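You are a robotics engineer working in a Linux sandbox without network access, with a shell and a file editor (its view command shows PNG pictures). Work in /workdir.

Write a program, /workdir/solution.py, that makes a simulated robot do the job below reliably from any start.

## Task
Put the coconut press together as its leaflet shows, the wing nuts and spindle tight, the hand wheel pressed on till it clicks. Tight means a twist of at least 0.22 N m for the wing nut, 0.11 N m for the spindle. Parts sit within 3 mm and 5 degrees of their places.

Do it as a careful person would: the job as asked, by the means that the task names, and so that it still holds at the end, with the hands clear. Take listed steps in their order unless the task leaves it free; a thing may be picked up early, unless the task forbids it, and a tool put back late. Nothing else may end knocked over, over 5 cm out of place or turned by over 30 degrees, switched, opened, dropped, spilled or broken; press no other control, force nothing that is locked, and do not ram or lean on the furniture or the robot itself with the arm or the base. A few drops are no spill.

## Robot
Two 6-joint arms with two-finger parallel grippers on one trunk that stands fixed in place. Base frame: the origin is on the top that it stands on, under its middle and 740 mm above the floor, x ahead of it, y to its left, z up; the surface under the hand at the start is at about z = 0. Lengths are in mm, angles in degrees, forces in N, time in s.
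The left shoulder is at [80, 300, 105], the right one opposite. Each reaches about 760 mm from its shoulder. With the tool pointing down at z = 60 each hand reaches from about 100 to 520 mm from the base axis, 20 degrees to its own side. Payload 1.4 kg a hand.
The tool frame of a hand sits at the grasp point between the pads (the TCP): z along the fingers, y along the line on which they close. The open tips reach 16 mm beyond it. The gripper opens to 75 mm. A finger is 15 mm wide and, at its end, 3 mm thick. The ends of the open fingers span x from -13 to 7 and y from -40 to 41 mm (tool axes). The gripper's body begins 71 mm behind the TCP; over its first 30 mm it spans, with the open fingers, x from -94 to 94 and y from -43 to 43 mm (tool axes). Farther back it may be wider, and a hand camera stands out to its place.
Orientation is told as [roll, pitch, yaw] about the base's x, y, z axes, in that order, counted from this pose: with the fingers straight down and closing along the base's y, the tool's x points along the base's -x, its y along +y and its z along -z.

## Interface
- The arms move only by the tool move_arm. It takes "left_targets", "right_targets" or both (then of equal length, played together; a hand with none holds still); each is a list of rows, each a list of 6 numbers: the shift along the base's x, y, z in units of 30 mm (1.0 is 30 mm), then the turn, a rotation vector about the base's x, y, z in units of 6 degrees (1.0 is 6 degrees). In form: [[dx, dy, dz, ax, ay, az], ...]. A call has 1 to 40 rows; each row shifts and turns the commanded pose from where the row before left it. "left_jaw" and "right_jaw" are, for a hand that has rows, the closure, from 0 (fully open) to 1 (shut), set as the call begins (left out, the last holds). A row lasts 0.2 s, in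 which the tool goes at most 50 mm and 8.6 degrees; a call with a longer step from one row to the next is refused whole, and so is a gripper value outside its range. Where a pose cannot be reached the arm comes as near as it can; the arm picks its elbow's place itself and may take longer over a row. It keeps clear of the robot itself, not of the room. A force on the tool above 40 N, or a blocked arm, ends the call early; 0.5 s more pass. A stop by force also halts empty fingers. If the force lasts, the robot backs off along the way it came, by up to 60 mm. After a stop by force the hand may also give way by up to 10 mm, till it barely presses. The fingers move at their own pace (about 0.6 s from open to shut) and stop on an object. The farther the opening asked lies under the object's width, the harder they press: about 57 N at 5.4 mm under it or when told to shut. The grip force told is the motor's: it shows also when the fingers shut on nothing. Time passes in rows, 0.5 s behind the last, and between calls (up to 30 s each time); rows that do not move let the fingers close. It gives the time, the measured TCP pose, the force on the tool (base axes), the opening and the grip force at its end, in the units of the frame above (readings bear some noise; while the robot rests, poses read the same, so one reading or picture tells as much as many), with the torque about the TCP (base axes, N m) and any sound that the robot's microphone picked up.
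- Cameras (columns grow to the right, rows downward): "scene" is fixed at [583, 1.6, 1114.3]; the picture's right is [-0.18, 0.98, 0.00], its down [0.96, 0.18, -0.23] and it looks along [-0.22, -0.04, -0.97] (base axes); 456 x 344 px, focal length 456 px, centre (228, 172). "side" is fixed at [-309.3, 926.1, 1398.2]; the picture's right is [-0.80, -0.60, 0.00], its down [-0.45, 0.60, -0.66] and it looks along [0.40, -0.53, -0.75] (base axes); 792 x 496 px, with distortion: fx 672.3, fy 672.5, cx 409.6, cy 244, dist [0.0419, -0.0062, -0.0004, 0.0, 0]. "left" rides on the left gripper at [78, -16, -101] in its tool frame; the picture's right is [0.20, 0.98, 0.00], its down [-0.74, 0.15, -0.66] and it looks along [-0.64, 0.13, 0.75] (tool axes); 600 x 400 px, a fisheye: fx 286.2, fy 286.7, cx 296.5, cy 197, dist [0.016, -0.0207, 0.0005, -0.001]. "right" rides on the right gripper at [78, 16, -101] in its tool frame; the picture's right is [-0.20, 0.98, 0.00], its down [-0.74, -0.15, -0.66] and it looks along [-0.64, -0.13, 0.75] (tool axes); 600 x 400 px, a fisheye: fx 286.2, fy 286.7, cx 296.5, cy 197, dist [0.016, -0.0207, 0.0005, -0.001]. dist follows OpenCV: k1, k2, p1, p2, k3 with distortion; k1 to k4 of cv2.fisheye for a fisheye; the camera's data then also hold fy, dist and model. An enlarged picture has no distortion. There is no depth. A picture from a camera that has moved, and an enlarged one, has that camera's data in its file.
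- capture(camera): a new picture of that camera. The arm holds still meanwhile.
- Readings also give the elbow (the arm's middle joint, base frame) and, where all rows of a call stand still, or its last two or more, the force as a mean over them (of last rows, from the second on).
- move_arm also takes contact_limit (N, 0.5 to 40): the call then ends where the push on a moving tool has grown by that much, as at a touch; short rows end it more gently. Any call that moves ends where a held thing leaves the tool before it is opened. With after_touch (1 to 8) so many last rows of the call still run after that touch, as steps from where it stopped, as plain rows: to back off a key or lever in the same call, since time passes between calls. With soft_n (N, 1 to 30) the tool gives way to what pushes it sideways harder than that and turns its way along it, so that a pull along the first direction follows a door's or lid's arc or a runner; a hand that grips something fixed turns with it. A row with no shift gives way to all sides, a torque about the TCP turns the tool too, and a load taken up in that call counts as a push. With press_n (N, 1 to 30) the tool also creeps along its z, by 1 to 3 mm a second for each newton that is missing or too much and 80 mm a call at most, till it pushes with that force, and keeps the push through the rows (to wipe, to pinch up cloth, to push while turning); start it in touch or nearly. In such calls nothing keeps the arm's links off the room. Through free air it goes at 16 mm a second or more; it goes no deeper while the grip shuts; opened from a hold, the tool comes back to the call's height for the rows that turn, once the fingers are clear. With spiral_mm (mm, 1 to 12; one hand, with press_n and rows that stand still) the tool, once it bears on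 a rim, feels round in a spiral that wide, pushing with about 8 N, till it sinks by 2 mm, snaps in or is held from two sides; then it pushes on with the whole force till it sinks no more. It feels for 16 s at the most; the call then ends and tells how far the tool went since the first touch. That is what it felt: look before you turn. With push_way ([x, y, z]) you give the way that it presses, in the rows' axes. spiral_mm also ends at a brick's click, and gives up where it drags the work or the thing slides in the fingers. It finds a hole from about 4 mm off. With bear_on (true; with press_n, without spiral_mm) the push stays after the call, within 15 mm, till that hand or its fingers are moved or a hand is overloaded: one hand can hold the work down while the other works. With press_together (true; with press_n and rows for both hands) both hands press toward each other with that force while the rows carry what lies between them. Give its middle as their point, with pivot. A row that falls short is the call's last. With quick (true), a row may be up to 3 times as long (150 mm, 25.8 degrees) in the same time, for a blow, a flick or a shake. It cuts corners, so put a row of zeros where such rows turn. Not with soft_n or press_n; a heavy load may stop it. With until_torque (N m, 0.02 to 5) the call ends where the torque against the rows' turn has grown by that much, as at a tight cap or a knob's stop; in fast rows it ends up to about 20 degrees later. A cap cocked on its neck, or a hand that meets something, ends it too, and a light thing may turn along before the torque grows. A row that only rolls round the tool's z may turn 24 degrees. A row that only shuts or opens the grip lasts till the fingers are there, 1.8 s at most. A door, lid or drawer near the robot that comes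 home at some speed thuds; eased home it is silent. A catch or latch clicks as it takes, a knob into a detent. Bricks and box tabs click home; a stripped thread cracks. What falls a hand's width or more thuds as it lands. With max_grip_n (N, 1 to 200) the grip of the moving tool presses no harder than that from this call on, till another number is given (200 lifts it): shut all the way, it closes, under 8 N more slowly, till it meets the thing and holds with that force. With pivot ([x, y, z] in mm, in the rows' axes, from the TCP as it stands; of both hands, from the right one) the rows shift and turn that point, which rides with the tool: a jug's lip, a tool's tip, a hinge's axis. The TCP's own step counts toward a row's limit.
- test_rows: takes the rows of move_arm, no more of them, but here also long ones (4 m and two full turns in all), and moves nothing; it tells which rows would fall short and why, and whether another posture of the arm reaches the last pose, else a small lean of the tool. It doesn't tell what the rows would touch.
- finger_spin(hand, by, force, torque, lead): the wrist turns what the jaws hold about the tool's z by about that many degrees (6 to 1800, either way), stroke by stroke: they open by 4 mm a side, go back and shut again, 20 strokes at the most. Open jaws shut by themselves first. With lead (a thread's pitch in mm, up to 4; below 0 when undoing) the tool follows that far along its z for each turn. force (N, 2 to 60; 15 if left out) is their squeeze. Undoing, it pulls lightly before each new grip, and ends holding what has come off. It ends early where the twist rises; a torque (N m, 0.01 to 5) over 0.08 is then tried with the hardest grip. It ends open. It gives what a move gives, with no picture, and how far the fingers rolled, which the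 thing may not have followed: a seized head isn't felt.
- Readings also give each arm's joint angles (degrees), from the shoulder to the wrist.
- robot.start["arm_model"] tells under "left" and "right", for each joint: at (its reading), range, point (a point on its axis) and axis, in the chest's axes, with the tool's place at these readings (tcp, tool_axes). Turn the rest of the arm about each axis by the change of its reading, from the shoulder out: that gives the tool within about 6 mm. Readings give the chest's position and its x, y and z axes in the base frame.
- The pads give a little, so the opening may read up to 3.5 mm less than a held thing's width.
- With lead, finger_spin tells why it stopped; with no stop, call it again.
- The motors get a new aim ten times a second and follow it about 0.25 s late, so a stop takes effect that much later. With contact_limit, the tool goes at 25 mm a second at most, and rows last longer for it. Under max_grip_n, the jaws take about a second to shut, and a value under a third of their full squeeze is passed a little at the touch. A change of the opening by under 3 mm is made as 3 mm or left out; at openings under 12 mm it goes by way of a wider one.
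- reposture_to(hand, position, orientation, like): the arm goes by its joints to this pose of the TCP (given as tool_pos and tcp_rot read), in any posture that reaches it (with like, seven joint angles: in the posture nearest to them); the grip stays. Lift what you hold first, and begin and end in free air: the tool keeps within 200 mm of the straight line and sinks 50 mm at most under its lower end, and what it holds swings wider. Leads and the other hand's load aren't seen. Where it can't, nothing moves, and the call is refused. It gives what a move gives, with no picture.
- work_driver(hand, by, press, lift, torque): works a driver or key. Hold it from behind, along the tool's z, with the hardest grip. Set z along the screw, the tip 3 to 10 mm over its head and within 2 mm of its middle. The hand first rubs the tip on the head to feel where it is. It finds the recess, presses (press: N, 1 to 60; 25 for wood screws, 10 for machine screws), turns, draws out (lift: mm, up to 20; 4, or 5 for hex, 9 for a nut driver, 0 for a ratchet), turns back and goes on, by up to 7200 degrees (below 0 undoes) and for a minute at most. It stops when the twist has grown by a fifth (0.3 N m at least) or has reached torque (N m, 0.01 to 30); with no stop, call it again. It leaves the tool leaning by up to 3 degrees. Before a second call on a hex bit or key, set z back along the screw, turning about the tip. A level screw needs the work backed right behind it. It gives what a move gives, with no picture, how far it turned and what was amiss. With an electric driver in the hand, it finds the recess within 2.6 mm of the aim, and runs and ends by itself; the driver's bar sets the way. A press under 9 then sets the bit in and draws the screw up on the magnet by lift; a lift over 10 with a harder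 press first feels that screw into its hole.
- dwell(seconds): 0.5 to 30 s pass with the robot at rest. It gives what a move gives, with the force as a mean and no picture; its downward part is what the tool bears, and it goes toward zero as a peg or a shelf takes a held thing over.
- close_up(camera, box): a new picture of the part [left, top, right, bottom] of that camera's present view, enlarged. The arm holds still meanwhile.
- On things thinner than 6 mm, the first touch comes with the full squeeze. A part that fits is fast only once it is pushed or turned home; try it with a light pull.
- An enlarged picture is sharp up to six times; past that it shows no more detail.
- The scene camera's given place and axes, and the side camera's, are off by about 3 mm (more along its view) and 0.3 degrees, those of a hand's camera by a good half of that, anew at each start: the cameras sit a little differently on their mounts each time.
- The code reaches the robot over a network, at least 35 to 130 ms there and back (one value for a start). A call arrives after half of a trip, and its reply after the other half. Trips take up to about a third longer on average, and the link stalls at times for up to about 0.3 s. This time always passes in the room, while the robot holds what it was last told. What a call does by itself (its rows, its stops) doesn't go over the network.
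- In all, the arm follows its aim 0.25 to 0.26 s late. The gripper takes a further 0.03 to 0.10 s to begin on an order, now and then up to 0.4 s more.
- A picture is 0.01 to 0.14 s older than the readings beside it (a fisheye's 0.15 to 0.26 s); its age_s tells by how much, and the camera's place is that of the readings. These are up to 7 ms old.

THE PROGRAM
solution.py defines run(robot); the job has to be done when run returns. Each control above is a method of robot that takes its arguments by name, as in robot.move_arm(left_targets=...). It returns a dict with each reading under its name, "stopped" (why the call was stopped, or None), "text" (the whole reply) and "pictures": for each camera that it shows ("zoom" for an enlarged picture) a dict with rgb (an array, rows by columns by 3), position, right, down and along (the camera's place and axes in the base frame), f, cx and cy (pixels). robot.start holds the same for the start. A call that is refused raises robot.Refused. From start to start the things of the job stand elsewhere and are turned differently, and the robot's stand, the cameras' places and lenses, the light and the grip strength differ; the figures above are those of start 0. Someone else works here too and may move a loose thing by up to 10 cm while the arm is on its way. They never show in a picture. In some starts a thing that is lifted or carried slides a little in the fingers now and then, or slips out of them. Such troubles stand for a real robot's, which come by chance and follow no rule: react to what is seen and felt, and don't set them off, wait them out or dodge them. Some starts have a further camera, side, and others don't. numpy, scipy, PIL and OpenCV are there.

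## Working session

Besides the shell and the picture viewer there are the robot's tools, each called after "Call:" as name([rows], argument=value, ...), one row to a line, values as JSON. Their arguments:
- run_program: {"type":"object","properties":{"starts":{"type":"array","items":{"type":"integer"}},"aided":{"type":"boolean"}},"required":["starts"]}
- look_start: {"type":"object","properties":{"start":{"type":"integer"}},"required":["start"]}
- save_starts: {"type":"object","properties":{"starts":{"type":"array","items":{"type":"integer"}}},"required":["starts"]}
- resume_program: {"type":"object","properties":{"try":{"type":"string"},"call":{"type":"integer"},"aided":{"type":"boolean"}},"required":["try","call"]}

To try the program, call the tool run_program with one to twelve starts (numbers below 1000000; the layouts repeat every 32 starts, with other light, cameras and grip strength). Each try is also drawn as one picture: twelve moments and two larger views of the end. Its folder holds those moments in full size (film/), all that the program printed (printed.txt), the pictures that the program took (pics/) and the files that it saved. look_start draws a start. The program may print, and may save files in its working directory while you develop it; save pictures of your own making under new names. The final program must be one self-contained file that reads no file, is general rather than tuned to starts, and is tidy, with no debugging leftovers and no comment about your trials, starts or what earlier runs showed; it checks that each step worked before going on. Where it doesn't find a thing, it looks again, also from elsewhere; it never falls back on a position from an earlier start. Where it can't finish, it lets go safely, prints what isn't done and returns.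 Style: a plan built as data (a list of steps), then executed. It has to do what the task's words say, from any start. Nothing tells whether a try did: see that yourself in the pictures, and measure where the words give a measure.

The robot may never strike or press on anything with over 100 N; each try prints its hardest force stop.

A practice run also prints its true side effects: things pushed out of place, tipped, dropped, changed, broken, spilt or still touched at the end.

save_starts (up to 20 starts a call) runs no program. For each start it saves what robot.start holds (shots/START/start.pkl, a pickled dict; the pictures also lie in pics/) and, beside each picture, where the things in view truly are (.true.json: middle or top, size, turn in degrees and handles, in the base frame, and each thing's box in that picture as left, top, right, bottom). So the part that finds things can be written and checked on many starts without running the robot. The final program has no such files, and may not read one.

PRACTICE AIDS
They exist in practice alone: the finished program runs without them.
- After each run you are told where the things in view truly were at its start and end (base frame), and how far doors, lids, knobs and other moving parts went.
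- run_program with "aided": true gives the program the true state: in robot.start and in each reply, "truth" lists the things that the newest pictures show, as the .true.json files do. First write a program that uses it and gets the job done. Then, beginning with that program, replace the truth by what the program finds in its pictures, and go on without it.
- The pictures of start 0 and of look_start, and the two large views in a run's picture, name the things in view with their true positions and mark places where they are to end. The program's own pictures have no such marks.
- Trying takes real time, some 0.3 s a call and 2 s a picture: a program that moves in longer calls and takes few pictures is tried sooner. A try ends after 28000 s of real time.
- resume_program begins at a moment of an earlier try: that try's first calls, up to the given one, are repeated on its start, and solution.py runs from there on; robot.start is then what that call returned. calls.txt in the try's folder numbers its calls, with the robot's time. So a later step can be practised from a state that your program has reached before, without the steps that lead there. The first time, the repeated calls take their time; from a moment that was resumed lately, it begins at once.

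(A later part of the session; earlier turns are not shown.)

```bash
cd /workdir && cp -r src src_c12
cat src/60_world.py
```

```text
# ---------------------------------------------------------------- the things on the table, and looking at them

CELL = 4.0
AREA = np.stack(np.meshgrid(np.arange(-80, 800, CELL), np.arange(-800, 760, CELL), indexing="ij"), -1)
ARM_FOOT = Shape([(0, 0, [(0, 0, 0), (55, 0, 0), (55, 55, 0), (51, 85, 0), (51, 135, 0), (0, 150, 0)])],
                 [np.vstack([box((-34, 34), (-101, 101), (0, 46)), box((-24, 24), (-91, 91), (55,))])])
MAST = Shape([(0, 0, [(0, 0, 0), (50, 0, 0), (50, 90, 0), (32, 100, 0), (32, 250, 0), (0, 250, 0)])],
             [np.vstack([box((-32, 32), (-30, 30), (60,)), box((-202, -138), (-30, 30), (560,))]),
              box((-205, -70), (-70, 70), (555, 730))])


def distance_from(place):
    """How far each cell of the table lies from a place."""
    return np.linalg.norm(AREA - place[:2], axis=2)


class Survey:
    """A whole picture, read for where on the table each colour lies."""

    def __init__(self, view, eye, shapes, balls):
        self.view, self.eye, self.back = view, eye, inv(eye)
        self.open = np.ones(view.size[::-1], np.uint8)
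        self._pixels, self._maps = {}, {}
        centres = apply(self.back, balls[:, :3])
        for centre, radius in zip(centres, balls[:, 3]):
            if np.linalg.norm(centre) > 1.6 * radius:
                across = unit(np.cross(centre, X))
                self.cover(centre + circle(radius + 1, 0, 10)[:, :2] @ [across, unit(np.cross(centre, across))])
        for shape, pose in shapes:
            self.cover_shape(shape, pose)
        self.colours = view.colours()
        uv, inside = self.pixels(0)
        top = view.sample(self.colours, uv[inside & (view.sample(self.open, uv) > 0)][::5])
        self.top, self.bare = np.zeros((2, *AREA.shape[:2]), np.uint8)
        if len(top) > 100:
            self.colours[..., :3] -= np.median(top[(top[:, 0] < np.percentile(top[:, 0], 12) + 0.1), :3], axis=0)
            labels, _ = ndimage.label(ndimage.binary_opening(self.map("table", 0) > 0.6, iterations=3))
            self.bare[:] = (labels > 0) & (np.bincount(labels.ravel())[labels] > 400)
            cells = np.argwhere(self.bare)
            if len(cells):
                cv2.fillConvexPoly(self.top, cv2.convexHull(cells[:, ::-1].astype(np.int32)), 1)

    def cover(self, points):
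        points = points[unit(points)[:, 2] > 0.2]
        if len(points) > 2:
            outline = self.view.project(points).clip(-4000, 4000).round().astype(np.int32)
            cv2.fillConvexPoly(self.open, cv2.convexHull(outline), 0)
            self._maps.clear()

    def cover_shape(self, shape, pose):
        for piece in shape.pieces:
            self.cover(apply(self.back @ pose, piece))

    def pixels(self, z):
        if z not in self._pixels:
            points = apply(self.back, np.dstack([AREA, np.full(AREA.shape[:2], z)])).astype(np.float32)
            self._pixels[z] = self.view.project(points).astype(np.float32), self.view.shows(points, 1)
        return self._pixels[z]

    def map(self, colour, z):
        """For each cell at height z, how much it shows the colour (None: whether it is in sight)."""
        if (colour, z) not in self._maps:
            share = self.open.astype(np.float32)
            if colour:
                middle, spread = COLOURS[colour]
                like = np.exp(-(((self.colours - middle) / spread) ** 4).sum(2))
                share *= np.maximum(like, 0.8 * (colour in GLOSSY) * (self.view.rgb.min(2) > 225))
            uv, inside = self.pixels(z)
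            self._maps[colour, z] = cv2.remap(share, uv, None, cv2.INTER_LINEAR) * inside
        return self._maps[colour, z]

    def mean(self, colour, points):
        """For each cell as the origin, the mean of the colour's map at the points."""
        total, (rows, columns) = np.zeros(AREA.shape[:2], np.float32), AREA.shape[:2]
        for i, j, k in np.round(points / [CELL, CELL, 8]).astype(int):
            total[max(-i, 0):rows - max(i, 0), max(-j, 0):columns - max(j, 0)] += \
                self.map(colour, 8.0 * k)[max(i, 0):rows - max(-i, 0), max(j, 0):columns - max(-j, 0)]
        return total / len(points)

    def likely(self, kind, count, within):
        """The places where the colours suit a part best: (score, x, y, yaw)."""
        period, marks, best, yaws = kind.period, kind.marks(), 0, 0
        for yaw in np.arange(0, period, np.clip(900 / kind.shape.radius, 5, 22.5)) if period > 60 else [0]:
            T, score = flat(0, 0, yaw), self.top * within
            for colour, points in marks:
                points = apply(T, points)
                if colour == "table":
                    score = score * ((self.mean(colour, points) + 0.12) / (self.mean(None, points) + 0.2)) ** 2
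                else:
                    score = score * self.mean(colour, points) / (0.6 * self.mean(None, points) + 0.4)
            best, yaws = np.maximum(best, score), np.where(score > best, yaw, yaws)
        best, found = cv2.GaussianBlur(best, (0, 0), 0.8), []
        for _ in range(count):
            at = np.unravel_index(best.argmax(), best.shape)
            found.append((best[at], *AREA[at], yaws[at]))
            best[distance_from(AREA[at]) < max(0.6 * kind.shape.radius, 25)] = 0
        return found


class World:
    FLOOR = np.diag(np.square([0.12, 0.12, 0.2, 0.06, 0.06, 0.06]))

    def __init__(self, robot):
        self.robot, self.belief = robot, Belief()
        self.arms = [Arm(robot, name, self.belief) for name in ("left", "right")]
        self.arms[0].other, self.arms[1].other = self.arms[::-1]
        self.fixed = [Thing(self.belief, name).put(View(picture).pose, [3.5, 3.5, 5, 0.35, 0.35, 0.35])
                      for name, picture in robot.start["pictures"].items() if name in ("scene", "side")]
        self.lenses = {name: View(picture) for name, picture in robot.start["pictures"].items()}
        self.things = {name: Thing(self.belief, name, KINDS[name.split()[-1]]) for name in
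                       ("stand", "leaflet", "pan", "crossbar", "piston", "sieve", "bag", "cylinder", "block",
                        "beaker", "wheel", "first nut", "second nut", "spindle")}
        self.fixtures = [(ARM_FOOT, flat(*arm.base[:2])) for arm in self.arms] + [(MAST, flat(0, 0))]
        self.top, self.bare, self.warm = np.zeros((3, *AREA.shape[:2]), np.uint8)
        self.hope = np.ones(AREA.shape[:2])         # where a missing thing may be
        self.odd = np.zeros(AREA.shape[:2], bool)   # where something unknown was seen
        self.vain = collections.defaultdict(list)   # where each camera has looked for each thing in vain
        self.clutter, self.ghosts = [], {}
        self.met = {name: set() for name in self.lenses}

    def __getitem__(self, name):
        return self.things[name]

    def shapes(self, but=()):
        return self.fixtures + [(thing.shape, thing.pose()) for thing in self.things.values()
                                if thing.known and thing not in but]

    def obstacles(self, but=()):
        """The shapes, and also the clutter and the last places of lost things."""
        return self.shapes(but) + self.clutter + [ghost for thing, ghost in self.ghosts.items() if not thing.known]

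    def screen(self, camera, but):
        back = inv(camera.pose())
        balls = placed(back, np.vstack([arm.bulk() for arm in self.arms]))
        balls = balls[np.linalg.norm(balls[:, :3], axis=1) > 1.5 * balls[:, 3]]
        balls[:, 3] = 1.2 * balls[:, 3] + 1
        return Screen([(shape, back @ pose) for shape, pose in self.shapes(but)], balls)

    def picture(self, camera, points=None):
        """A new picture: the whole view, or a close-up of the points. None if they are out of view."""
        if points is None:
            return View(self.robot.capture(camera=camera.name)["pictures"][camera.name])
        lens, points = self.lenses[camera.name], apply(inv(camera.pose()), points)
        points = points[lens.shows(points, 0)]
        if len(points) < 2:
            return None
        uv = lens.project(points)
        shape = np.ones(2) if lens.fisheye else lens.size / lens.size.min()
        least = max(120 * lens.f[0] / np.linalg.norm(points.mean(0)), lens.size.min() / 6)
        half = np.minimum(max(least, *(1.15 * np.ptp(uv, axis=0) / shape)) * shape, lens.size) / 2
        if lens.fisheye and half[0] > 150:
            return self.picture(camera)
        middle = ((uv.min(0) + uv.max(0)) / 2).clip(half, lens.size - half)
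        corners = np.r_[middle - half, middle + half].round().astype(int).tolist()
        return View(self.robot.close_up(camera=camera.name, box=corners)["pictures"]["zoom"])

    def fit(self, view, camera, thing, company=(), stirred=False):
        pose, spread = thing.seen_from(camera, stirred)
        members = [(other.shape, inv(thing.pose()) @ other.pose()) for other in (thing, *company)]
        fit = Fit(view, members, pose, self.screen(camera, (thing, *company)))
        fit.search(spread)
        fit.refine(spread)
        return fit

    def learn(self, camera, thing, fit, loose=1.0):
        self.belief.learn(lambda: inv(camera.pose()) @ thing.pose(), thing.keys + camera.keys,
                          fit.pose, fit.H, fit.pull, self.FLOOR * loose ** 2)

    def survey(self, camera, but=()):
        return Survey(self.picture(camera), camera.pose(), self.shapes(but), np.vstack([arm.bulk() for arm in self.arms]))

    def stand_up(self, thing, x, y, yaw, sigma):
        """Take a thing to lie on the table there."""
        turns_ = np.array([1, 1, 0, 0, 0, min(1.5, 50 / thing.shape.radius) * (thing.kind.period > 0)])
        thing.put(flat(x, y, yaw) @ thing.kind.rest, sigma * turns_ + [0, 0, 0.2, 0.05, 0.05, 0], play=4 * turns_)

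    def examine(self, camera, kind, x, y, yaw, again=True):
        """Look closely at a place where a part may lie; gives the best fit and its place, or None."""
        back, rest, period, large = inv(camera.pose()), kind.rest, kind.period, kind.shape.radius > 100
        corners = np.vstack([apply(flat(x, y, yaw + turn) @ rest, 1.1 * kind.shape.corners)
                             for turn in ((0, 180) if large else (0, 90, 180, 270))])
        view = self.picture(camera, corners if kind.doubt < 100 else None)
        if view is None:
            return None
        angles = np.add.outer(np.arange(0, period, 90), np.arange(-12, 13, 3)) if large else np.arange(0, period or 1, 7.5)
        poses = [back @ flat(x, y, yaw + angle) @ rest for angle in angles.ravel()]
        steps = np.linspace(-kind.doubt, kind.doubt, max(15 if period else 25, int(kind.doubt / 2.5)))
        rough, found = Fit(view, [(kind.shape, frame())], poses[0], self.screen(camera, ())), []
        probe = Thing(self.belief, "probe", kind)
        for pose in rough.rank(poses, box(steps, steps, (0,)) @ back[:3, :3].T):
            T = camera.pose() @ pose @ inv(rest)
            if len(found) < 3 and all(abs(wrap(yaw_of(T) - place[2], period)) > 20 for _, place in found):
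                place = (T[0, 3], T[1, 3], yaw_of(T))
                self.stand_up(probe, *place, 2.5)
                found.append((self.fit(view, camera, probe), place))
        fit, place = max(found, key=lambda entry: entry[0].match * entry[0].count / (entry[0].count + 40), default=(0, 0))
        trace("examine", camera.name, [k for k in KINDS if KINDS[k] is kind][0], fit and fit.match, fit and fit.share, fit and fit.count, place, fit=fit or None)
        if again and fit and 0.45 < fit.match < 0.8 and np.hypot(place[0] - x, place[1] - y) > 0.6 * kind.doubt:
            return self.examine(camera, kind, *place, False)
        return (fit, place) if fit and fit.match > 0.55 and fit.share > (0.4 if large else 0.6) else None

    def adopt(self, camera, thing, fit, place):
        self.stand_up(thing, *place, 25)
        self.learn(camera, thing, fit)
        self.met[camera.name].add(thing)
        thing.sure = False

    def find(self, camera, things):
        """Search the camera's whole view for things whose place is not known."""
        survey, fixed = self.survey(camera), camera in self.fixed
        near = distance_from(camera.pose()[:2, 3]) < (2000 if fixed else 330)
        for thing in (thing for thing in things if not thing.fallen):
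            trust = near * 0.7 ** sum(distance_from(at) < 25 for at in self.vain[camera, thing])
            places = survey.likely(thing.kind, 3, trust)
            places = [place for place in places if place[0] > max(0.17, 0.6 * places[0][0])]
            found = [(score, self.examine(camera, thing.kind, *at)) for score, *at in places]
            merit, best = max(((score * best[0].match ** 2, best) for score, best in found if best),
                              key=lambda entry: entry[0], default=(0, None))
            trace("find", camera.name, thing.name, merit, [place[0] for place in places])
            if merit > (0.17 if fixed else 0.12):
                self.adopt(camera, thing, *best)
                survey.cover_shape(thing.shape, thing.pose())
            elif fixed:
                self.vain[camera, thing] += [place[1:3] for place in places]
        seen, plain = near * survey.map(None, 0), near * survey.map("table", 0)
        self.hope = np.minimum(self.hope, 1 - 0.93 * plain) if fixed else self.hope * (1 - 0.7 * seen - 0.25 * plain)
        self.odd |= ndimage.binary_opening(seen - plain > 0.6) & ndimage.binary_fill_holes(survey.bare)
        self.bare |= survey.bare * near
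        if fixed:
            self.top |= survey.top
            if self["stand"].known:
                self.warm |= sum(survey.map(colour, 16.0) for colour in ("wood", "brass", "red")) > 0.4

    def note_clutter(self):
        """Take large wooden or painted things that are not of the job as mounds in the way."""
        for thing in self.things.values():
            if thing.known and thing.parent is None and thing.name != "leaflet":
                outside = thing.shape.distance(apply(inv(thing.pose()), np.insert(AREA, 2, 8, 2).reshape(-1, 3)))
                self.warm &= outside.reshape(self.warm.shape) > 16
        warm = ndimage.binary_closing(self.warm, iterations=3) & (self.bare == 0) & (self.top > 0)
        labels, count = ndimage.label(ndimage.binary_opening(warm, iterations=3))
        self.clutter = []
        for k in range(1, count + 1):
            depth = ndimage.distance_transform_edt(ndimage.binary_fill_holes(labels == k)) * CELL
            if (depth > 0).sum() > 700 and depth.max() > 30:
                tiers = [(AREA[depth > inset], z) for inset, z in ((0, 0), (0, 30), (20, 90))]
                hull = [(x, y, z) for cells, z in tiers for x, y in cells[ConvexHull(cells).vertices]]
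                self.clutter.append((Shape([], [hull]), frame()))
                trace("clutter", np.min(hull, 0), np.max(hull, 0))

    def lose(self, thing):
        """Forget a thing's place; it is likeliest to be near there."""
        at = thing.last = thing.middle()
        for camera in self.fixed:
            self.vain[camera, thing] = [at] * 2
        self.hope = np.maximum(self.hope, 0.05 + np.exp(-(distance_from(at) / 130) ** 2))
        self.ghosts.pop(thing, None)
        if thing.sure and thing.parent is None:
            self.ghosts[thing] = (thing.shape, thing.pose())
        trace("lose", thing.name, at)
        thing.local = thing.parent = None

    def confirm(self, camera, thing):
        """Check that a thing lies on the table as thought: true, false, or None if it cannot be told.

        If it does not, it gets the place near by where it is seen, or is lost.
        """
        match = self.look_at(camera, thing)
        if match is None:
            return None
        if match < 0.8:
            T, local, thing.local = thing.pose(), thing.local, None
            at = apply(T, thing.shape.centre * Z)[:2]
            best, thing.local = not thing.fallen and self.examine(camera, thing.kind, *at, yaw_of(T)), local
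            if best and best[0].match > match + 0.1:
                self.adopt(camera, thing, *best)
                return False
            if not match:
                self.lose(thing)
                for other in (camera, *self.fixed):
                    if not thing.known:
                        self.find(other, [thing])
                if not thing.known and thing.name == "stand":
                    thing.local = local
                return False
        thing.sure = True
        return True

    def recognise(self, view, camera, thing, loose=1.0):
        """Measure a thing in a picture; gives how well it matches, zero if it is not there, None if it is hidden."""
        fit, (pose, spread) = self.fit(view, camera, thing), thing.seen_from(camera)
        if fit.count < 25:
            return None
        stirred = thing.play.any() and (fit.match < 0.85 or fit.surprise(pose, spread + self.FLOOR) > 25)
        if stirred:
            other = self.fit(view, camera, thing, stirred=True)
            fit = other if other.count >= 25 and other.match > fit.match - 0.02 else fit
        surprise = fit.surprise(pose, spread + self.FLOOR * loose ** 2)
        trace("look", camera.name, thing.name, fit.match, fit.count, between(pose, fit.pose), surprise, fit=fit)
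        if fit.match < 0.5:
            return 0.0 if fit.share > 0.3 else None
        if stirred and surprise > 25:
            if fit.match < 0.62 or fit.count < 60:              # too little to go by for a jump
                return fit.match if fit.count >= 60 else None
            self.belief.loosen(thing.name, thing.play)
        self.learn(camera, thing, fit, loose)
        return fit.match

    def look(self, camera, things, points):
        """Measure things in one close-up of the points; gives for each what recognise gives."""
        view = self.picture(camera, points)
        return [view and self.recognise(view, camera, thing) for thing in things]

    def look_at(self, camera, thing, others=()):
        """Measure a thing close up, after the others in the same picture."""
        return self.look(camera, [*others, thing], apply(thing.pose(), thing.shape.corners))[-1]

    def read_sign(self, camera, thing):
        """See which way a part's sign points, and take that as its turn; false if the sign is not seen."""
        sign = thing.kind.sign
        view = self.picture(camera, apply(thing.pose(), circle(np.abs(sign.corners).max(), 0, 12)))
        if not (view and self.recognise(view, camera, thing)):
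            return False
        pose = thing.seen_from(camera)[0]
        fit = Fit(view, [(sign, frame())], pose, self.screen(camera, ()))
        for fit.pose in fit.rank(pose @ turns(3), box(*[(-1.5, 0, 1.5)] * 2, (0,)) @ pose[:3, :3].T)[:1]:
            fit.refine(np.eye(6))
        turn = yaw_of(inv(pose) @ fit.pose)
        trace("sign", camera.name, fit.match, fit.share, fit.count, turn, fit=fit)
        if fit.match < 0.6 or fit.share < 0.5:
            return False
        if abs(turn) > 5:
            thing.local = thing.local @ flat(0, 0, turn)
            self.belief.loosen(thing.name, [0.3, 0.3, 0, 0, 0, 2])
            self.recognise(view, camera, thing)
        return True

    def in_view(self, camera):
        """The things in a camera's view, apart from those in a hand, from the largest in it to the smallest."""
        lens, back, sizes = self.lenses[camera.name], inv(camera.pose()), []
        for thing in self.things.values():
            if thing.known and thing.name != "leaflet" and not isinstance(thing.parent, Arm):
                points = apply(back @ thing.pose(), thing.shape.corners)
                shown = lens.shows(points, 20).mean()
                sizes.append((shown * thing.shape.radius / np.linalg.norm(points.mean(0)), thing.name))
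        return [self[name] for size, name in sorted(sizes, reverse=True) if size > 0.055]

    def orient(self, arm):
        """Learn where the hand truly is from all that its camera sees, and check on that; true if it worked."""
        view, things, doubted = self.picture(arm.camera), self.in_view(arm.camera), []
        if things and not arm.calibrated:
            fit = self.fit(view, arm.camera, things[0], things[1:7])
            trace("orient", arm.name, fit.match, fit.count, between(things[0].seen_from(arm.camera)[0], fit.pose), fit=fit)
            if fit.match < 0.45 or fit.count < 100:
                return False
            self.learn(arm.camera, things[0], fit, 10)
        for rank, thing in enumerate(things):
            if rank < 4 or thing.parent is None:
                fit = self.fit(view, arm.camera, thing)
                trace("around", arm.name, thing.name, fit.match, fit.share, fit.count, between(thing.seen_from(arm.camera)[0], fit.pose), fit=fit)
                if fit.match > 0.55 and fit.count > 30:
                    self.learn(arm.camera, thing, fit, 2)
                if thing.parent is None and fit.share > 0.7 and (fit.match < 0.5 or not thing.sure):
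                    doubted.append(thing)
        for thing in doubted if arm.calibrated else ():
            self.confirm(arm.camera, thing)
        return bool(things)

    def check_mount(self, arm):
        """Learn how the camera sits on the hand from the edges of the open fingers."""
        fingers = Thing(self.belief, arm.name + " fingers", Kind(make_fingers(), {})).put(frame(), [0.01] * 6, arm)
        pose, spread = fingers.seen_from(arm.camera)
        fit = Fit(self.picture(arm.camera), [(fingers.shape, frame())], pose, Screen([], np.zeros((0, 4))))
        fit.search(spread)
        fit.refine(spread)
        trace("mount", arm.name, fit.match, fit.count, between(pose, fit.pose), fit=fit)
        if fit.match > 0.5:
            self.learn(arm.camera, fingers, fit, 3)
```

```bash
cd /workdir && cat src/80_moves.py src/70_plan.py
```

```text
# ---------------------------------------------------------------- getting about, and finding things

class Scout:
    """Moves the arms through free air, and keeps the picture of the table up to date."""
    PARKINGS = ((45, 0), (0, 40), (70, 15), (20, -12))         # turns of the left and the right arm

    def __init__(self, robot):
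        self.world, self.random = World(robot), np.random.default_rng(1)
        self.arms = self.world.arms

    def drive(self, arm, joints, last=None, **options):
        """Go round all that is in the way to true joint angles; last is the reading to end at."""
        route = Room(self.world, arm).route(joints, 20 if arm.calibrated else 40)
        path = [q - arm.bias for q in route]
        arm.glide(path if last is None else path[:-1] + [last], **options)

    def go(self, arm, goal, **options):
        self.drive(arm, joints_for(goal, arm.base), arm.readings_for(goal), **options)

    def go_over(self, arm, tool, lift, up=Z):
        """Bring the open hand that far over a tool frame, or as far as the arm reaches."""
        self.go(arm, shifted(tool, min(lift, arm.headroom(tool, up)) * up), gap=arm.opening)

    def rise(self, arm, least, up=Z):
        """Go straight up by least, and farther until the hand is clear, as far as the arm reaches."""
        lifts = np.arange(5, arm.headroom(arm.pose(), up) + 1, 5)
        if len(lifts):
            tools = shifted(arm.pose(), np.outer(lifts, up))
            clear = Room(self.world, arm).clearance(joints_for(tools, arm.base))
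            enough = (lifts >= least) & (clear > min(12, clear.max() - 2))
            arm.glide(arm.line(tools[enough.argmax() if enough.any() else -1]), pace=12)

    def park(self, arm, turn=None):
        turn = self.PARKINGS[0][self.arms.index(arm)] if turn is None else turn
        rest = REST + turn * np.eye(6)[0]
        if travel(arm.q + arm.bias, rest) > 60:
            self.drive(arm, rest, pace=46)

    def clear_for(self, arm):
        self.park(arm.other)

    def viewpoint(self, arm, target, distance, steep):
        """True joint angles from which the hand's camera sees the target past its fingers; None if there are none."""
        camera, room, count = inv(arm.pose()) @ arm.camera.pose(), Room(self.world, arm, alone=True), 3000
        turn, pitch, side = self.random.uniform((-180, -80, -35), (180, 30, 35), (count, 3)).T
        R = spin(2, turn) @ spin(1, pitch) @ spin(0, side) @ DOWN
        sight = R @ unit(camera[:3, 2] - 0.25 * camera[:3, 1])
        eyes = target - distance * self.random.uniform(0.8, 1.3, (count, 1)) * sight
        q = joints_for(frame(eyes - R @ camera[:3, 3], R), arm.base)
        merit = -steep * sight[:, 2] - travel(q, arm.q) / 5000
        left = np.flatnonzero((arm.ease(q) > 8) & (sight[:, 2] < -0.4) & (np.abs(q[:, 0]) < 110))
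        left = left[np.argsort(-merit[left])][:200]
        for k in left[room.clearance(q[left]) > (30 if arm.calibrated else 55)] if len(left) else ():
            if not any(shape.hides(apply(back, [target - 60 * sight[k]]), apply(back, eyes[k]))[0]
                       for shape, back, _ in room.shapes):
                return q[k]
        return None

    def face(self, target, distance, steep=1.0, arms=None):
        """Turn the camera of the nearest hand that can on a point; gives that arm, or None."""
        for arm in arms or sorted(self.arms, key=lambda arm: np.linalg.norm(arm.base - target)):
            q = self.viewpoint(arm, target, distance, steep) if arms or arm.calibrated else None
            if q is not None:
                self.clear_for(arm)
                self.drive(arm, q, gap=OPENING)
                return arm
        return None

    def calibrate(self, arm):
        """Learn the arm's errors from views of the things near it."""
        world, views = self.world, 0
        places = sorted((thing.pose()[:3, 3] for thing in world.things.values() if thing.known),
                        key=lambda p: np.linalg.norm(p - arm.base - [300, 0, -100]))
        for target in [(world["stand"].pose()[:3, 3] + places[0]) / 2, *places[:5]]:
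            if views < 2 and self.face(target, 330, arms=[arm]) and world.orient(arm):
                arm.calibrated, views = True, views + 1
                trace("calibrated", arm.name, arm.bias)
        if not arm.calibrated:
            raise Trouble(f"the {arm.name} hand's camera recognises nothing")

    def missing(self):
        return [thing for thing in self.world.things.values() if not thing.known and not thing.fallen]

    def sweep(self):
        """Search the fixed cameras' views for what is missing, with the arms parked this way and that."""
        world = self.world
        for turns_ in self.PARKINGS:
            for arm, turn in zip(self.arms, turns_):
                self.park(arm, turn)
            for camera in world.fixed:
                world.find(camera, self.missing())
                for thing in world.things.values():
                    if thing.known and thing not in world.met[camera.name] and world.look_at(camera, thing):
                        world.met[camera.name].add(thing)
            if not self.missing():
                break
        world.note_clutter()

    def explore(self):
        """Search with a hand's camera where a missing thing is likeliest to be; gives the camera, or None."""
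        world = self.world
        within = np.min([distance_from(arm.base) for arm in self.arms], axis=0) < 720
        free = Room(world, self.arms[0]).apart(np.insert(AREA, 2, 5, 2).reshape(-1, 3)).reshape(within.shape) > 5
        weight = (1 + 6 * world.odd) * (world.top & ~world.warm) * within * free
        while (hope := ndimage.gaussian_filter(world.hope * weight, 10)).max() > 0.02:
            target = AREA[np.unravel_index(hope.argmax(), hope.shape)]
            world.hope[distance_from(target) < 70] *= 0.3
            arm = self.face(np.r_[target, 0], 310)
            trace("explore", target, hope.max(), arm and arm.name, [thing.name for thing in self.missing()])
            if arm:
                world.orient(arm)
                world.find(arm.camera, self.missing())
                return arm.camera
        return None

    def sights(self, point):
        """Hands' cameras that are turned on a point, each time from a new side."""
        for steep in (1.0, 0.0, -0.3):
            arm = self.face(point, 250, steep)
            if arm:
                self.world.orient(arm)
                yield arm.camera

    def recheck(self, thing):
        """Look at a thing from new sides; forget its place if it is not there."""
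        world, loose = self.world, thing.parent is None
        thing.sure = False
        for camera in self.sights(thing.middle()):
            if loose and (not thing.known or thing.sure or world.confirm(camera, thing) is not None):
                return
            if not loose and (world.look_at(camera, thing) or 0) > 0.65:
                return
        world.lose(thing)

    def check_turn(self, thing):
        """Make sure which way a part with a sign points."""
        cameras = itertools.chain(self.world.fixed, self.sights(thing.middle()))
        if thing.kind.sign and not any(self.world.read_sign(camera, thing) for camera in cameras):
            raise Trouble(f"it cannot be seen which way the {thing.name} points")

    def take_stock(self, looks=10):
        """See each loose thing with a hand's camera, and search for those that are missing."""
        for _ in range(looks):
            unsure = [thing for thing in self.world.things.values()
                      if thing.known and thing.parent is None and not thing.sure and thing.name != "leaflet"]
            if unsure:
                self.recheck(unsure[-1])
            elif not (self.missing() and self.explore()):
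                break
        self.world.note_clutter()

    def search(self):
        """Search the whole table anew."""
        self.world.hope = np.maximum(self.world.hope, 0.3)
        self.sweep()
        self.take_stock(20)

    def begin(self):
        """Find the things, and learn the errors of cameras and arms."""
        world = self.world
        for arm in self.arms:
            world.check_mount(arm)
        world.find(world.fixed[0], [world["stand"], world["leaflet"]])
        self.sweep()
        if not world["stand"].known:
            raise Trouble("the stand is not to be found")
        for arm in self.arms:
            self.calibrate(arm)
        self.take_stock(16)
# ---------------------------------------------------------------- keeping clear, and choosing grips

class Room:
    """What one arm has to keep clear of, but for some things; extra shapes count as well.

    alone: take the other arm to be parked.
    """
    OWN = 10                                # the robot keeps its hands at least this far from the arms' feet

    def __init__(self, world, arm, but=(), extra=(), alone=False):
        self.arm = arm
        shapes = world.obstacles((*but, arm.held)) + list(extra)
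        self.shapes = [(shape, inv(pose), apply(pose, shape.centre)) for shape, pose in shapes]
        self.beware_of(arm.other.balls(PARKED[arm.other.name], arm.other.gap) if alone else arm.other.bulk())
        reach = np.vstack([AREA[world.top > 0], [(0, -410)]] + [apply(pose, shape.corners)[:, :2]
                                                                for shape, pose in world.shapes()])
        self.far, self.right = max(reach[:, 0].max(), 600) + 10, reach[:, 1].min() - 80

    def beware_of(self, balls):
        """Take these for the other arm."""
        self.other = balls[balls[:, 3] > 9]

    def apart(self, points):
        """How far points lie from the things and the room's walls."""
        gaps, square = np.minimum(self.far - points[:, 0], points[:, 1] - self.right), (points ** 2).sum(1)
        for shape, back, centre in self.shapes:
            near = np.flatnonzero(square - 2 * points @ centre + centre @ centre < (shape.radius + shape.NEAR) ** 2)
            margin = self.OWN * (shape is ARM_FOOT)
            gaps[near] = np.minimum(gaps[near], shape.distance(apply(back, points[near])) - margin)
        return gaps

    def gaps(self, balls):
        points = balls[..., :3].reshape(-1, 3)
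        gaps = np.minimum(points[:, 2], self.apart(points))
        near = np.flatnonzero(((points > self.other[:, :3].min(0) - 130)
                               & (points < self.other[:, :3].max(0) + 130)).all(1))
        for *centre, radius in self.other:
            gaps[near] = np.minimum(gaps[near], np.linalg.norm(points[near] - centre, axis=1) - radius - 15)
        return gaps.reshape(balls.shape[:-1]) - balls[..., 3]

    def spare(self, q, gap):
        """The arm's clearance for close work, in multiples of what each part of it needs."""
        balls = self.arm.balls(q, gap)[..., :-2, :]
        return (self.gaps(balls) / np.interp(balls[..., 3], (2, 8, 20, 46), (1.6, 4, 7, 12))).min(-1)

    def clearance(self, q):
        """The clearance in mm of the arm and its load."""
        arm = self.arm
        balls = arm.balls(q, arm.gap)[..., :-2, :]
        if arm.held:
            skin = apply(inv(arm.pose()) @ arm.held.pose(), arm.held.shape.skin)
            balls = np.concatenate([balls, placed(chain(q, arm.base)[0], np.c_[skin, np.full(len(skin), 3)])], -2)
        return self.gaps(balls).min(-1)

    def passable(self, a, b, ends, margin):
        """Is the straight way between two sets of joint angles free? Near the route's ends less room will do."""
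        q = np.linspace(a, b, int(travel(a, b) / 14) + 2)
        need = np.min([np.minimum(margin, clear - 3 + 0.15 * travel(q, end)) for end, clear in ends], axis=0)
        return (self.clearance(q) > need).all()

    def route(self, goal, margin=20):
        """True joint angles that lead from where the arm is to goal."""
        arm, random = self.arm, np.random.default_rng(0)
        start = arm.joints()
        ends = [(q, self.clearance(q)) for q in (start, goal)]
        if self.passable(start, goal, ends, margin):
            return [goal]
        for count, spread in ((60, 0.6), (160, 1.0), (300, 1.8)):
            share = random.uniform(-0.3, 1.3, (count, 1)).clip(0, 1)
            vias = start + share * (goal - start) + spread * random.normal(size=(count, 6)) * [8, 12, 14, 14, 10, 18]
            vias += spread * random.uniform(size=(count, 1)) * [0, -35, 0, 8, 0, 0]
            vias = vias.clip(LOW + arm.bias + 5, HIGH + arm.bias - 5)
            nodes = np.vstack([start, goal, vias[(self.clearance(vias) > margin) & (arm.ease(vias) > 0)]])
            lean = chain(nodes, arm.base)[0][:, 2, :3]
            cost = travel(nodes[:, None], nodes) + 40 + 300 * np.linalg.norm(lean[:, None] - lean, axis=2)
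            free = set()
            for _ in range(6 * count):
                length, before = dijkstra(cost, indices=1, return_predecessors=True)
                if np.isinf(length[0]):
                    break
                legs = [(0, before[0])]
                while legs[-1][1] != 1:
                    legs.append((legs[-1][1], before[legs[-1][1]]))
                for i, j in legs:
                    if (i, j) not in free and not self.passable(nodes[i], nodes[j], ends, margin):
                        cost[i, j] = cost[j, i] = 0
                        break
                    free.add((i, j))
                else:
                    return [nodes[j] for _, j in legs]
        if margin > 8:
            return self.route(goal, margin / 2)
        raise Trouble("no free way for the arm")

    def merits(self, tools, gaps, lifts, endwise=False, need=1.0):
        """How good tool poses are to work at, coming from above or else along the fingers; above zero they will do."""
        up = -tools[..., None, :3, 2] if endwise else Z
        q = joints_for(shifted(tools[..., None, :, :], np.c_[list(lifts)] * up), self.arm.base)
        merit = np.minimum((self.arm.ease(q).min(-1) - 2.5) / 14, 1)
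        for T in self.arm.barred:
            merit[np.linalg.norm((tools - T) * [1, 1, 1, 0.015], axis=(-2, -1)) < 0.3] = -1
        ease = merit.copy()
        for k, gap in itertools.product(range(len(lifts)), np.unique(gaps)):
            left = (merit > 0) & (gaps == gap)
            if left.any():
                merit[left] = np.minimum(merit[left], (self.spare(q[left][:, k], gap) - need) / 1.5)
        return np.where(merit > 0, merit + 0.3 * ease, -1)


def nearest(balls, others):
    """The least gap between a set of balls and another, or each of several others."""
    square = ((others[..., None, :3] ** 2).sum(-1) - 2 * others[..., :3] @ balls[:, :3].T + (balls[:, :3] ** 2).sum(1))
    return (np.sqrt(square.clip(0)) - others[..., 3:] - balls[:, 3]).min((-2, -1))


def travel(a, b):
    """About how far the hand goes between two sets of joint angles, in mm."""
    return np.linalg.norm((a - b) * [7, 6, 5, 3.5, 3, 2], axis=-1)


PAD = np.array([-1.0, 0, 9])                # the point between the pads that a part is held at


def jaw_frames(sites, tilts, floor=None, about=None, back=0.0):
    """Tool frames in a part's frame, with the jaws leaning about their closing line.

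    sites: (x, y, direction of closing); floor: the height that the fingertips reach down to;
    about: instead of that, the height of the pads' middle; back: how far the hand stays back from there.
    """
    frames = []
    for (x, y, yaw), tilt in itertools.product(sites, tilts):
        R = rot(Z * (yaw - 90)) @ rot(-Y * tilt) @ DOWN
        z = about or floor + 7 * np.cos(np.radians(tilt)) + 7.5 * abs(np.sin(np.radians(tilt)))
        frames.append(frame([x, y, z] - R @ (PAD + back * Z), R))
    return frames


def face_pinches(x, z):
    """Tool frames in a part's frame that pinch its upper and lower face near its edge."""
    turns_ = [rot(Z * swing) @ rot(-Y * 90) @ rot(Z * roll) for swing in range(-45, 46, 15) for roll in (-90, 90)]
    return [frame([x, 0, z] - R @ PAD, R) for R in turns_]


Choice = collections.namedtuple("Choice", "merit arm grip width opening way")


class Grips:
    """Ways to take a part with a squeeze of force.

    Each family is (cost, the part's width there, the room left on each side of it, frames).
    A cost of 1 marks those that only serve to bring the part to a better place on the table.
    """

    def __init__(self, force, *families):
        self.force, self.frames = force, np.array([T for *_, frames in families for T in frames])
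        costs, self.widths, play = np.array([figures for *figures, frames in families for _ in frames]).T
        self.openings, self.firm = np.minimum(self.widths + 2 * play, OPENING), costs < 1
        self.tilts = np.degrees(np.arccos(-self.frames[:, 2, 2].clip(-1, 1)))
        self.costs = costs + self.tilts / 200

    def choice(self, merit, arm, number, grip, way=None):
        return Choice(merit, arm, grip, self.widths[number], self.openings[number], way)

    def within(self, tilt, rest):
        """Which of them can lean by less than that when the part lies at rest."""
        return np.abs(self.tilts - lean_of(rest)) < tilt


def alike(kind):
    """The turns about its z that leave a part as it is."""
    return turns(360 / kind.fold if kind.fold else 15)


def on_wall(radius, angles):
    return [(radius * np.cos(np.radians(a)), radius * np.sin(np.radians(a)), a + flip)
            for a in angles for flip in (0, 180)]


def across(*directions):
    return [(0, 0, direction) for direction in directions]


TILTS, LYING, OVER = range(-40, 61, 10), [*range(-142, -37, 15), *range(38, 143, 15)], range(60, 301, 15)
GRIPS = {
    "beaker": Grips(12, (0, 52, 9, jaw_frames(across(90), TILTS, 23)),
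                    (1, 48, 9, jaw_frames(across(90), OVER, about=13))),
    "pan": Grips(45, (0, 3, 7, jaw_frames(on_wall(64.5, range(-65, 246, 10)), range(-20, 41, 10), 7.5))),
    "sieve": Grips(30, (0, 16, 11, jaw_frames(across(90), TILTS, 8.5)), (1, 5, 6, face_pinches(36, 2.5))),
    "bag": Grips(20, (0, 23, 11, jaw_frames(across(90), TILTS, 54.5)), (1, 47, 9, face_pinches(24, 23.5))),
    "cylinder": Grips(45, (0, 3, 8, jaw_frames(on_wall(46.3, [0]), TILTS, 73)),
                      (1, 3, 8, jaw_frames(on_wall(46.3, [0]), range(-60, 61, 15), about=81)),
                      (1, 3, 8, jaw_frames(on_wall(46.3, [0]), range(120, 241, 15), about=7))),
    "piston": Grips(40, (0, 24, 11, jaw_frames(across(90), TILTS, 29.5)), (1, 26, 7, face_pinches(34, 13))),
    "crossbar": Grips(55, (0, 31.7, 9, jaw_frames(across(90), TILTS, 3)),
                      (0.2, 28.5, 9, jaw_frames(across(*range(-75, 76, 15)), TILTS, 14.3)),
                      (1, 31.7, 7, jaw_frames([(40, 0, 90), (-40, 0, 90)], range(-45, 46, 15), 3)),
                      (1, 31.7, 7, jaw_frames([(x, 0, 90) for x in (-40, 0, 40)], range(135, 226, 15), about=3)),
                      (1, 12, 7, [T for x in (-35, 35) for T in flat(x, 0, 90) @ face_pinches(4, 6)])),
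    "nut": Grips(40, (0, 20.7, 9, jaw_frames(across(90), TILTS, 3.5)),
                 (0.2, 20.7, 9, jaw_frames(across(75, 105), TILTS, 3.5)),
                 (0.5, 20.7, 10, jaw_frames(across(60, 120), TILTS, 3.5)),
                 (1, 43.6, 8, jaw_frames(across(0), range(-50, 61, 5), about=19)),
                 (1, 20.7, 9, jaw_frames(across(90), OVER, about=6, back=1)),
                 (1, 16, 9, flat(0, 0, 90) @ face_pinches(2.5, 8))),
    "spindle": Grips(50, (0, 27.6, 10, jaw_frames(across(90), [*range(-140, -29, 10), *range(30, 141, 5)], about=57)),
                     (0.5, 27.6, 5, jaw_frames(across(90), LYING, about=57)),
                     *((0.7, 13.4, 5, jaw_frames(across(90), LYING, about=z, back=4 - z / 10)) for z in (9, 20, 32))),
    "wheel": Grips(55, (0, 48.5, 9, jaw_frames(across(30), range(-40, 81, 10), about=19.5)),
                   (0.5, 54.6, 8, jaw_frames(across(0), range(-40, 81, 10), about=19.5)),
                   (1, 23, 9, jaw_frames(across(0, 30), OVER, about=3, back=1))),
}


def grips_of(thing):
    return GRIPS[thing.name.split()[-1]]
```

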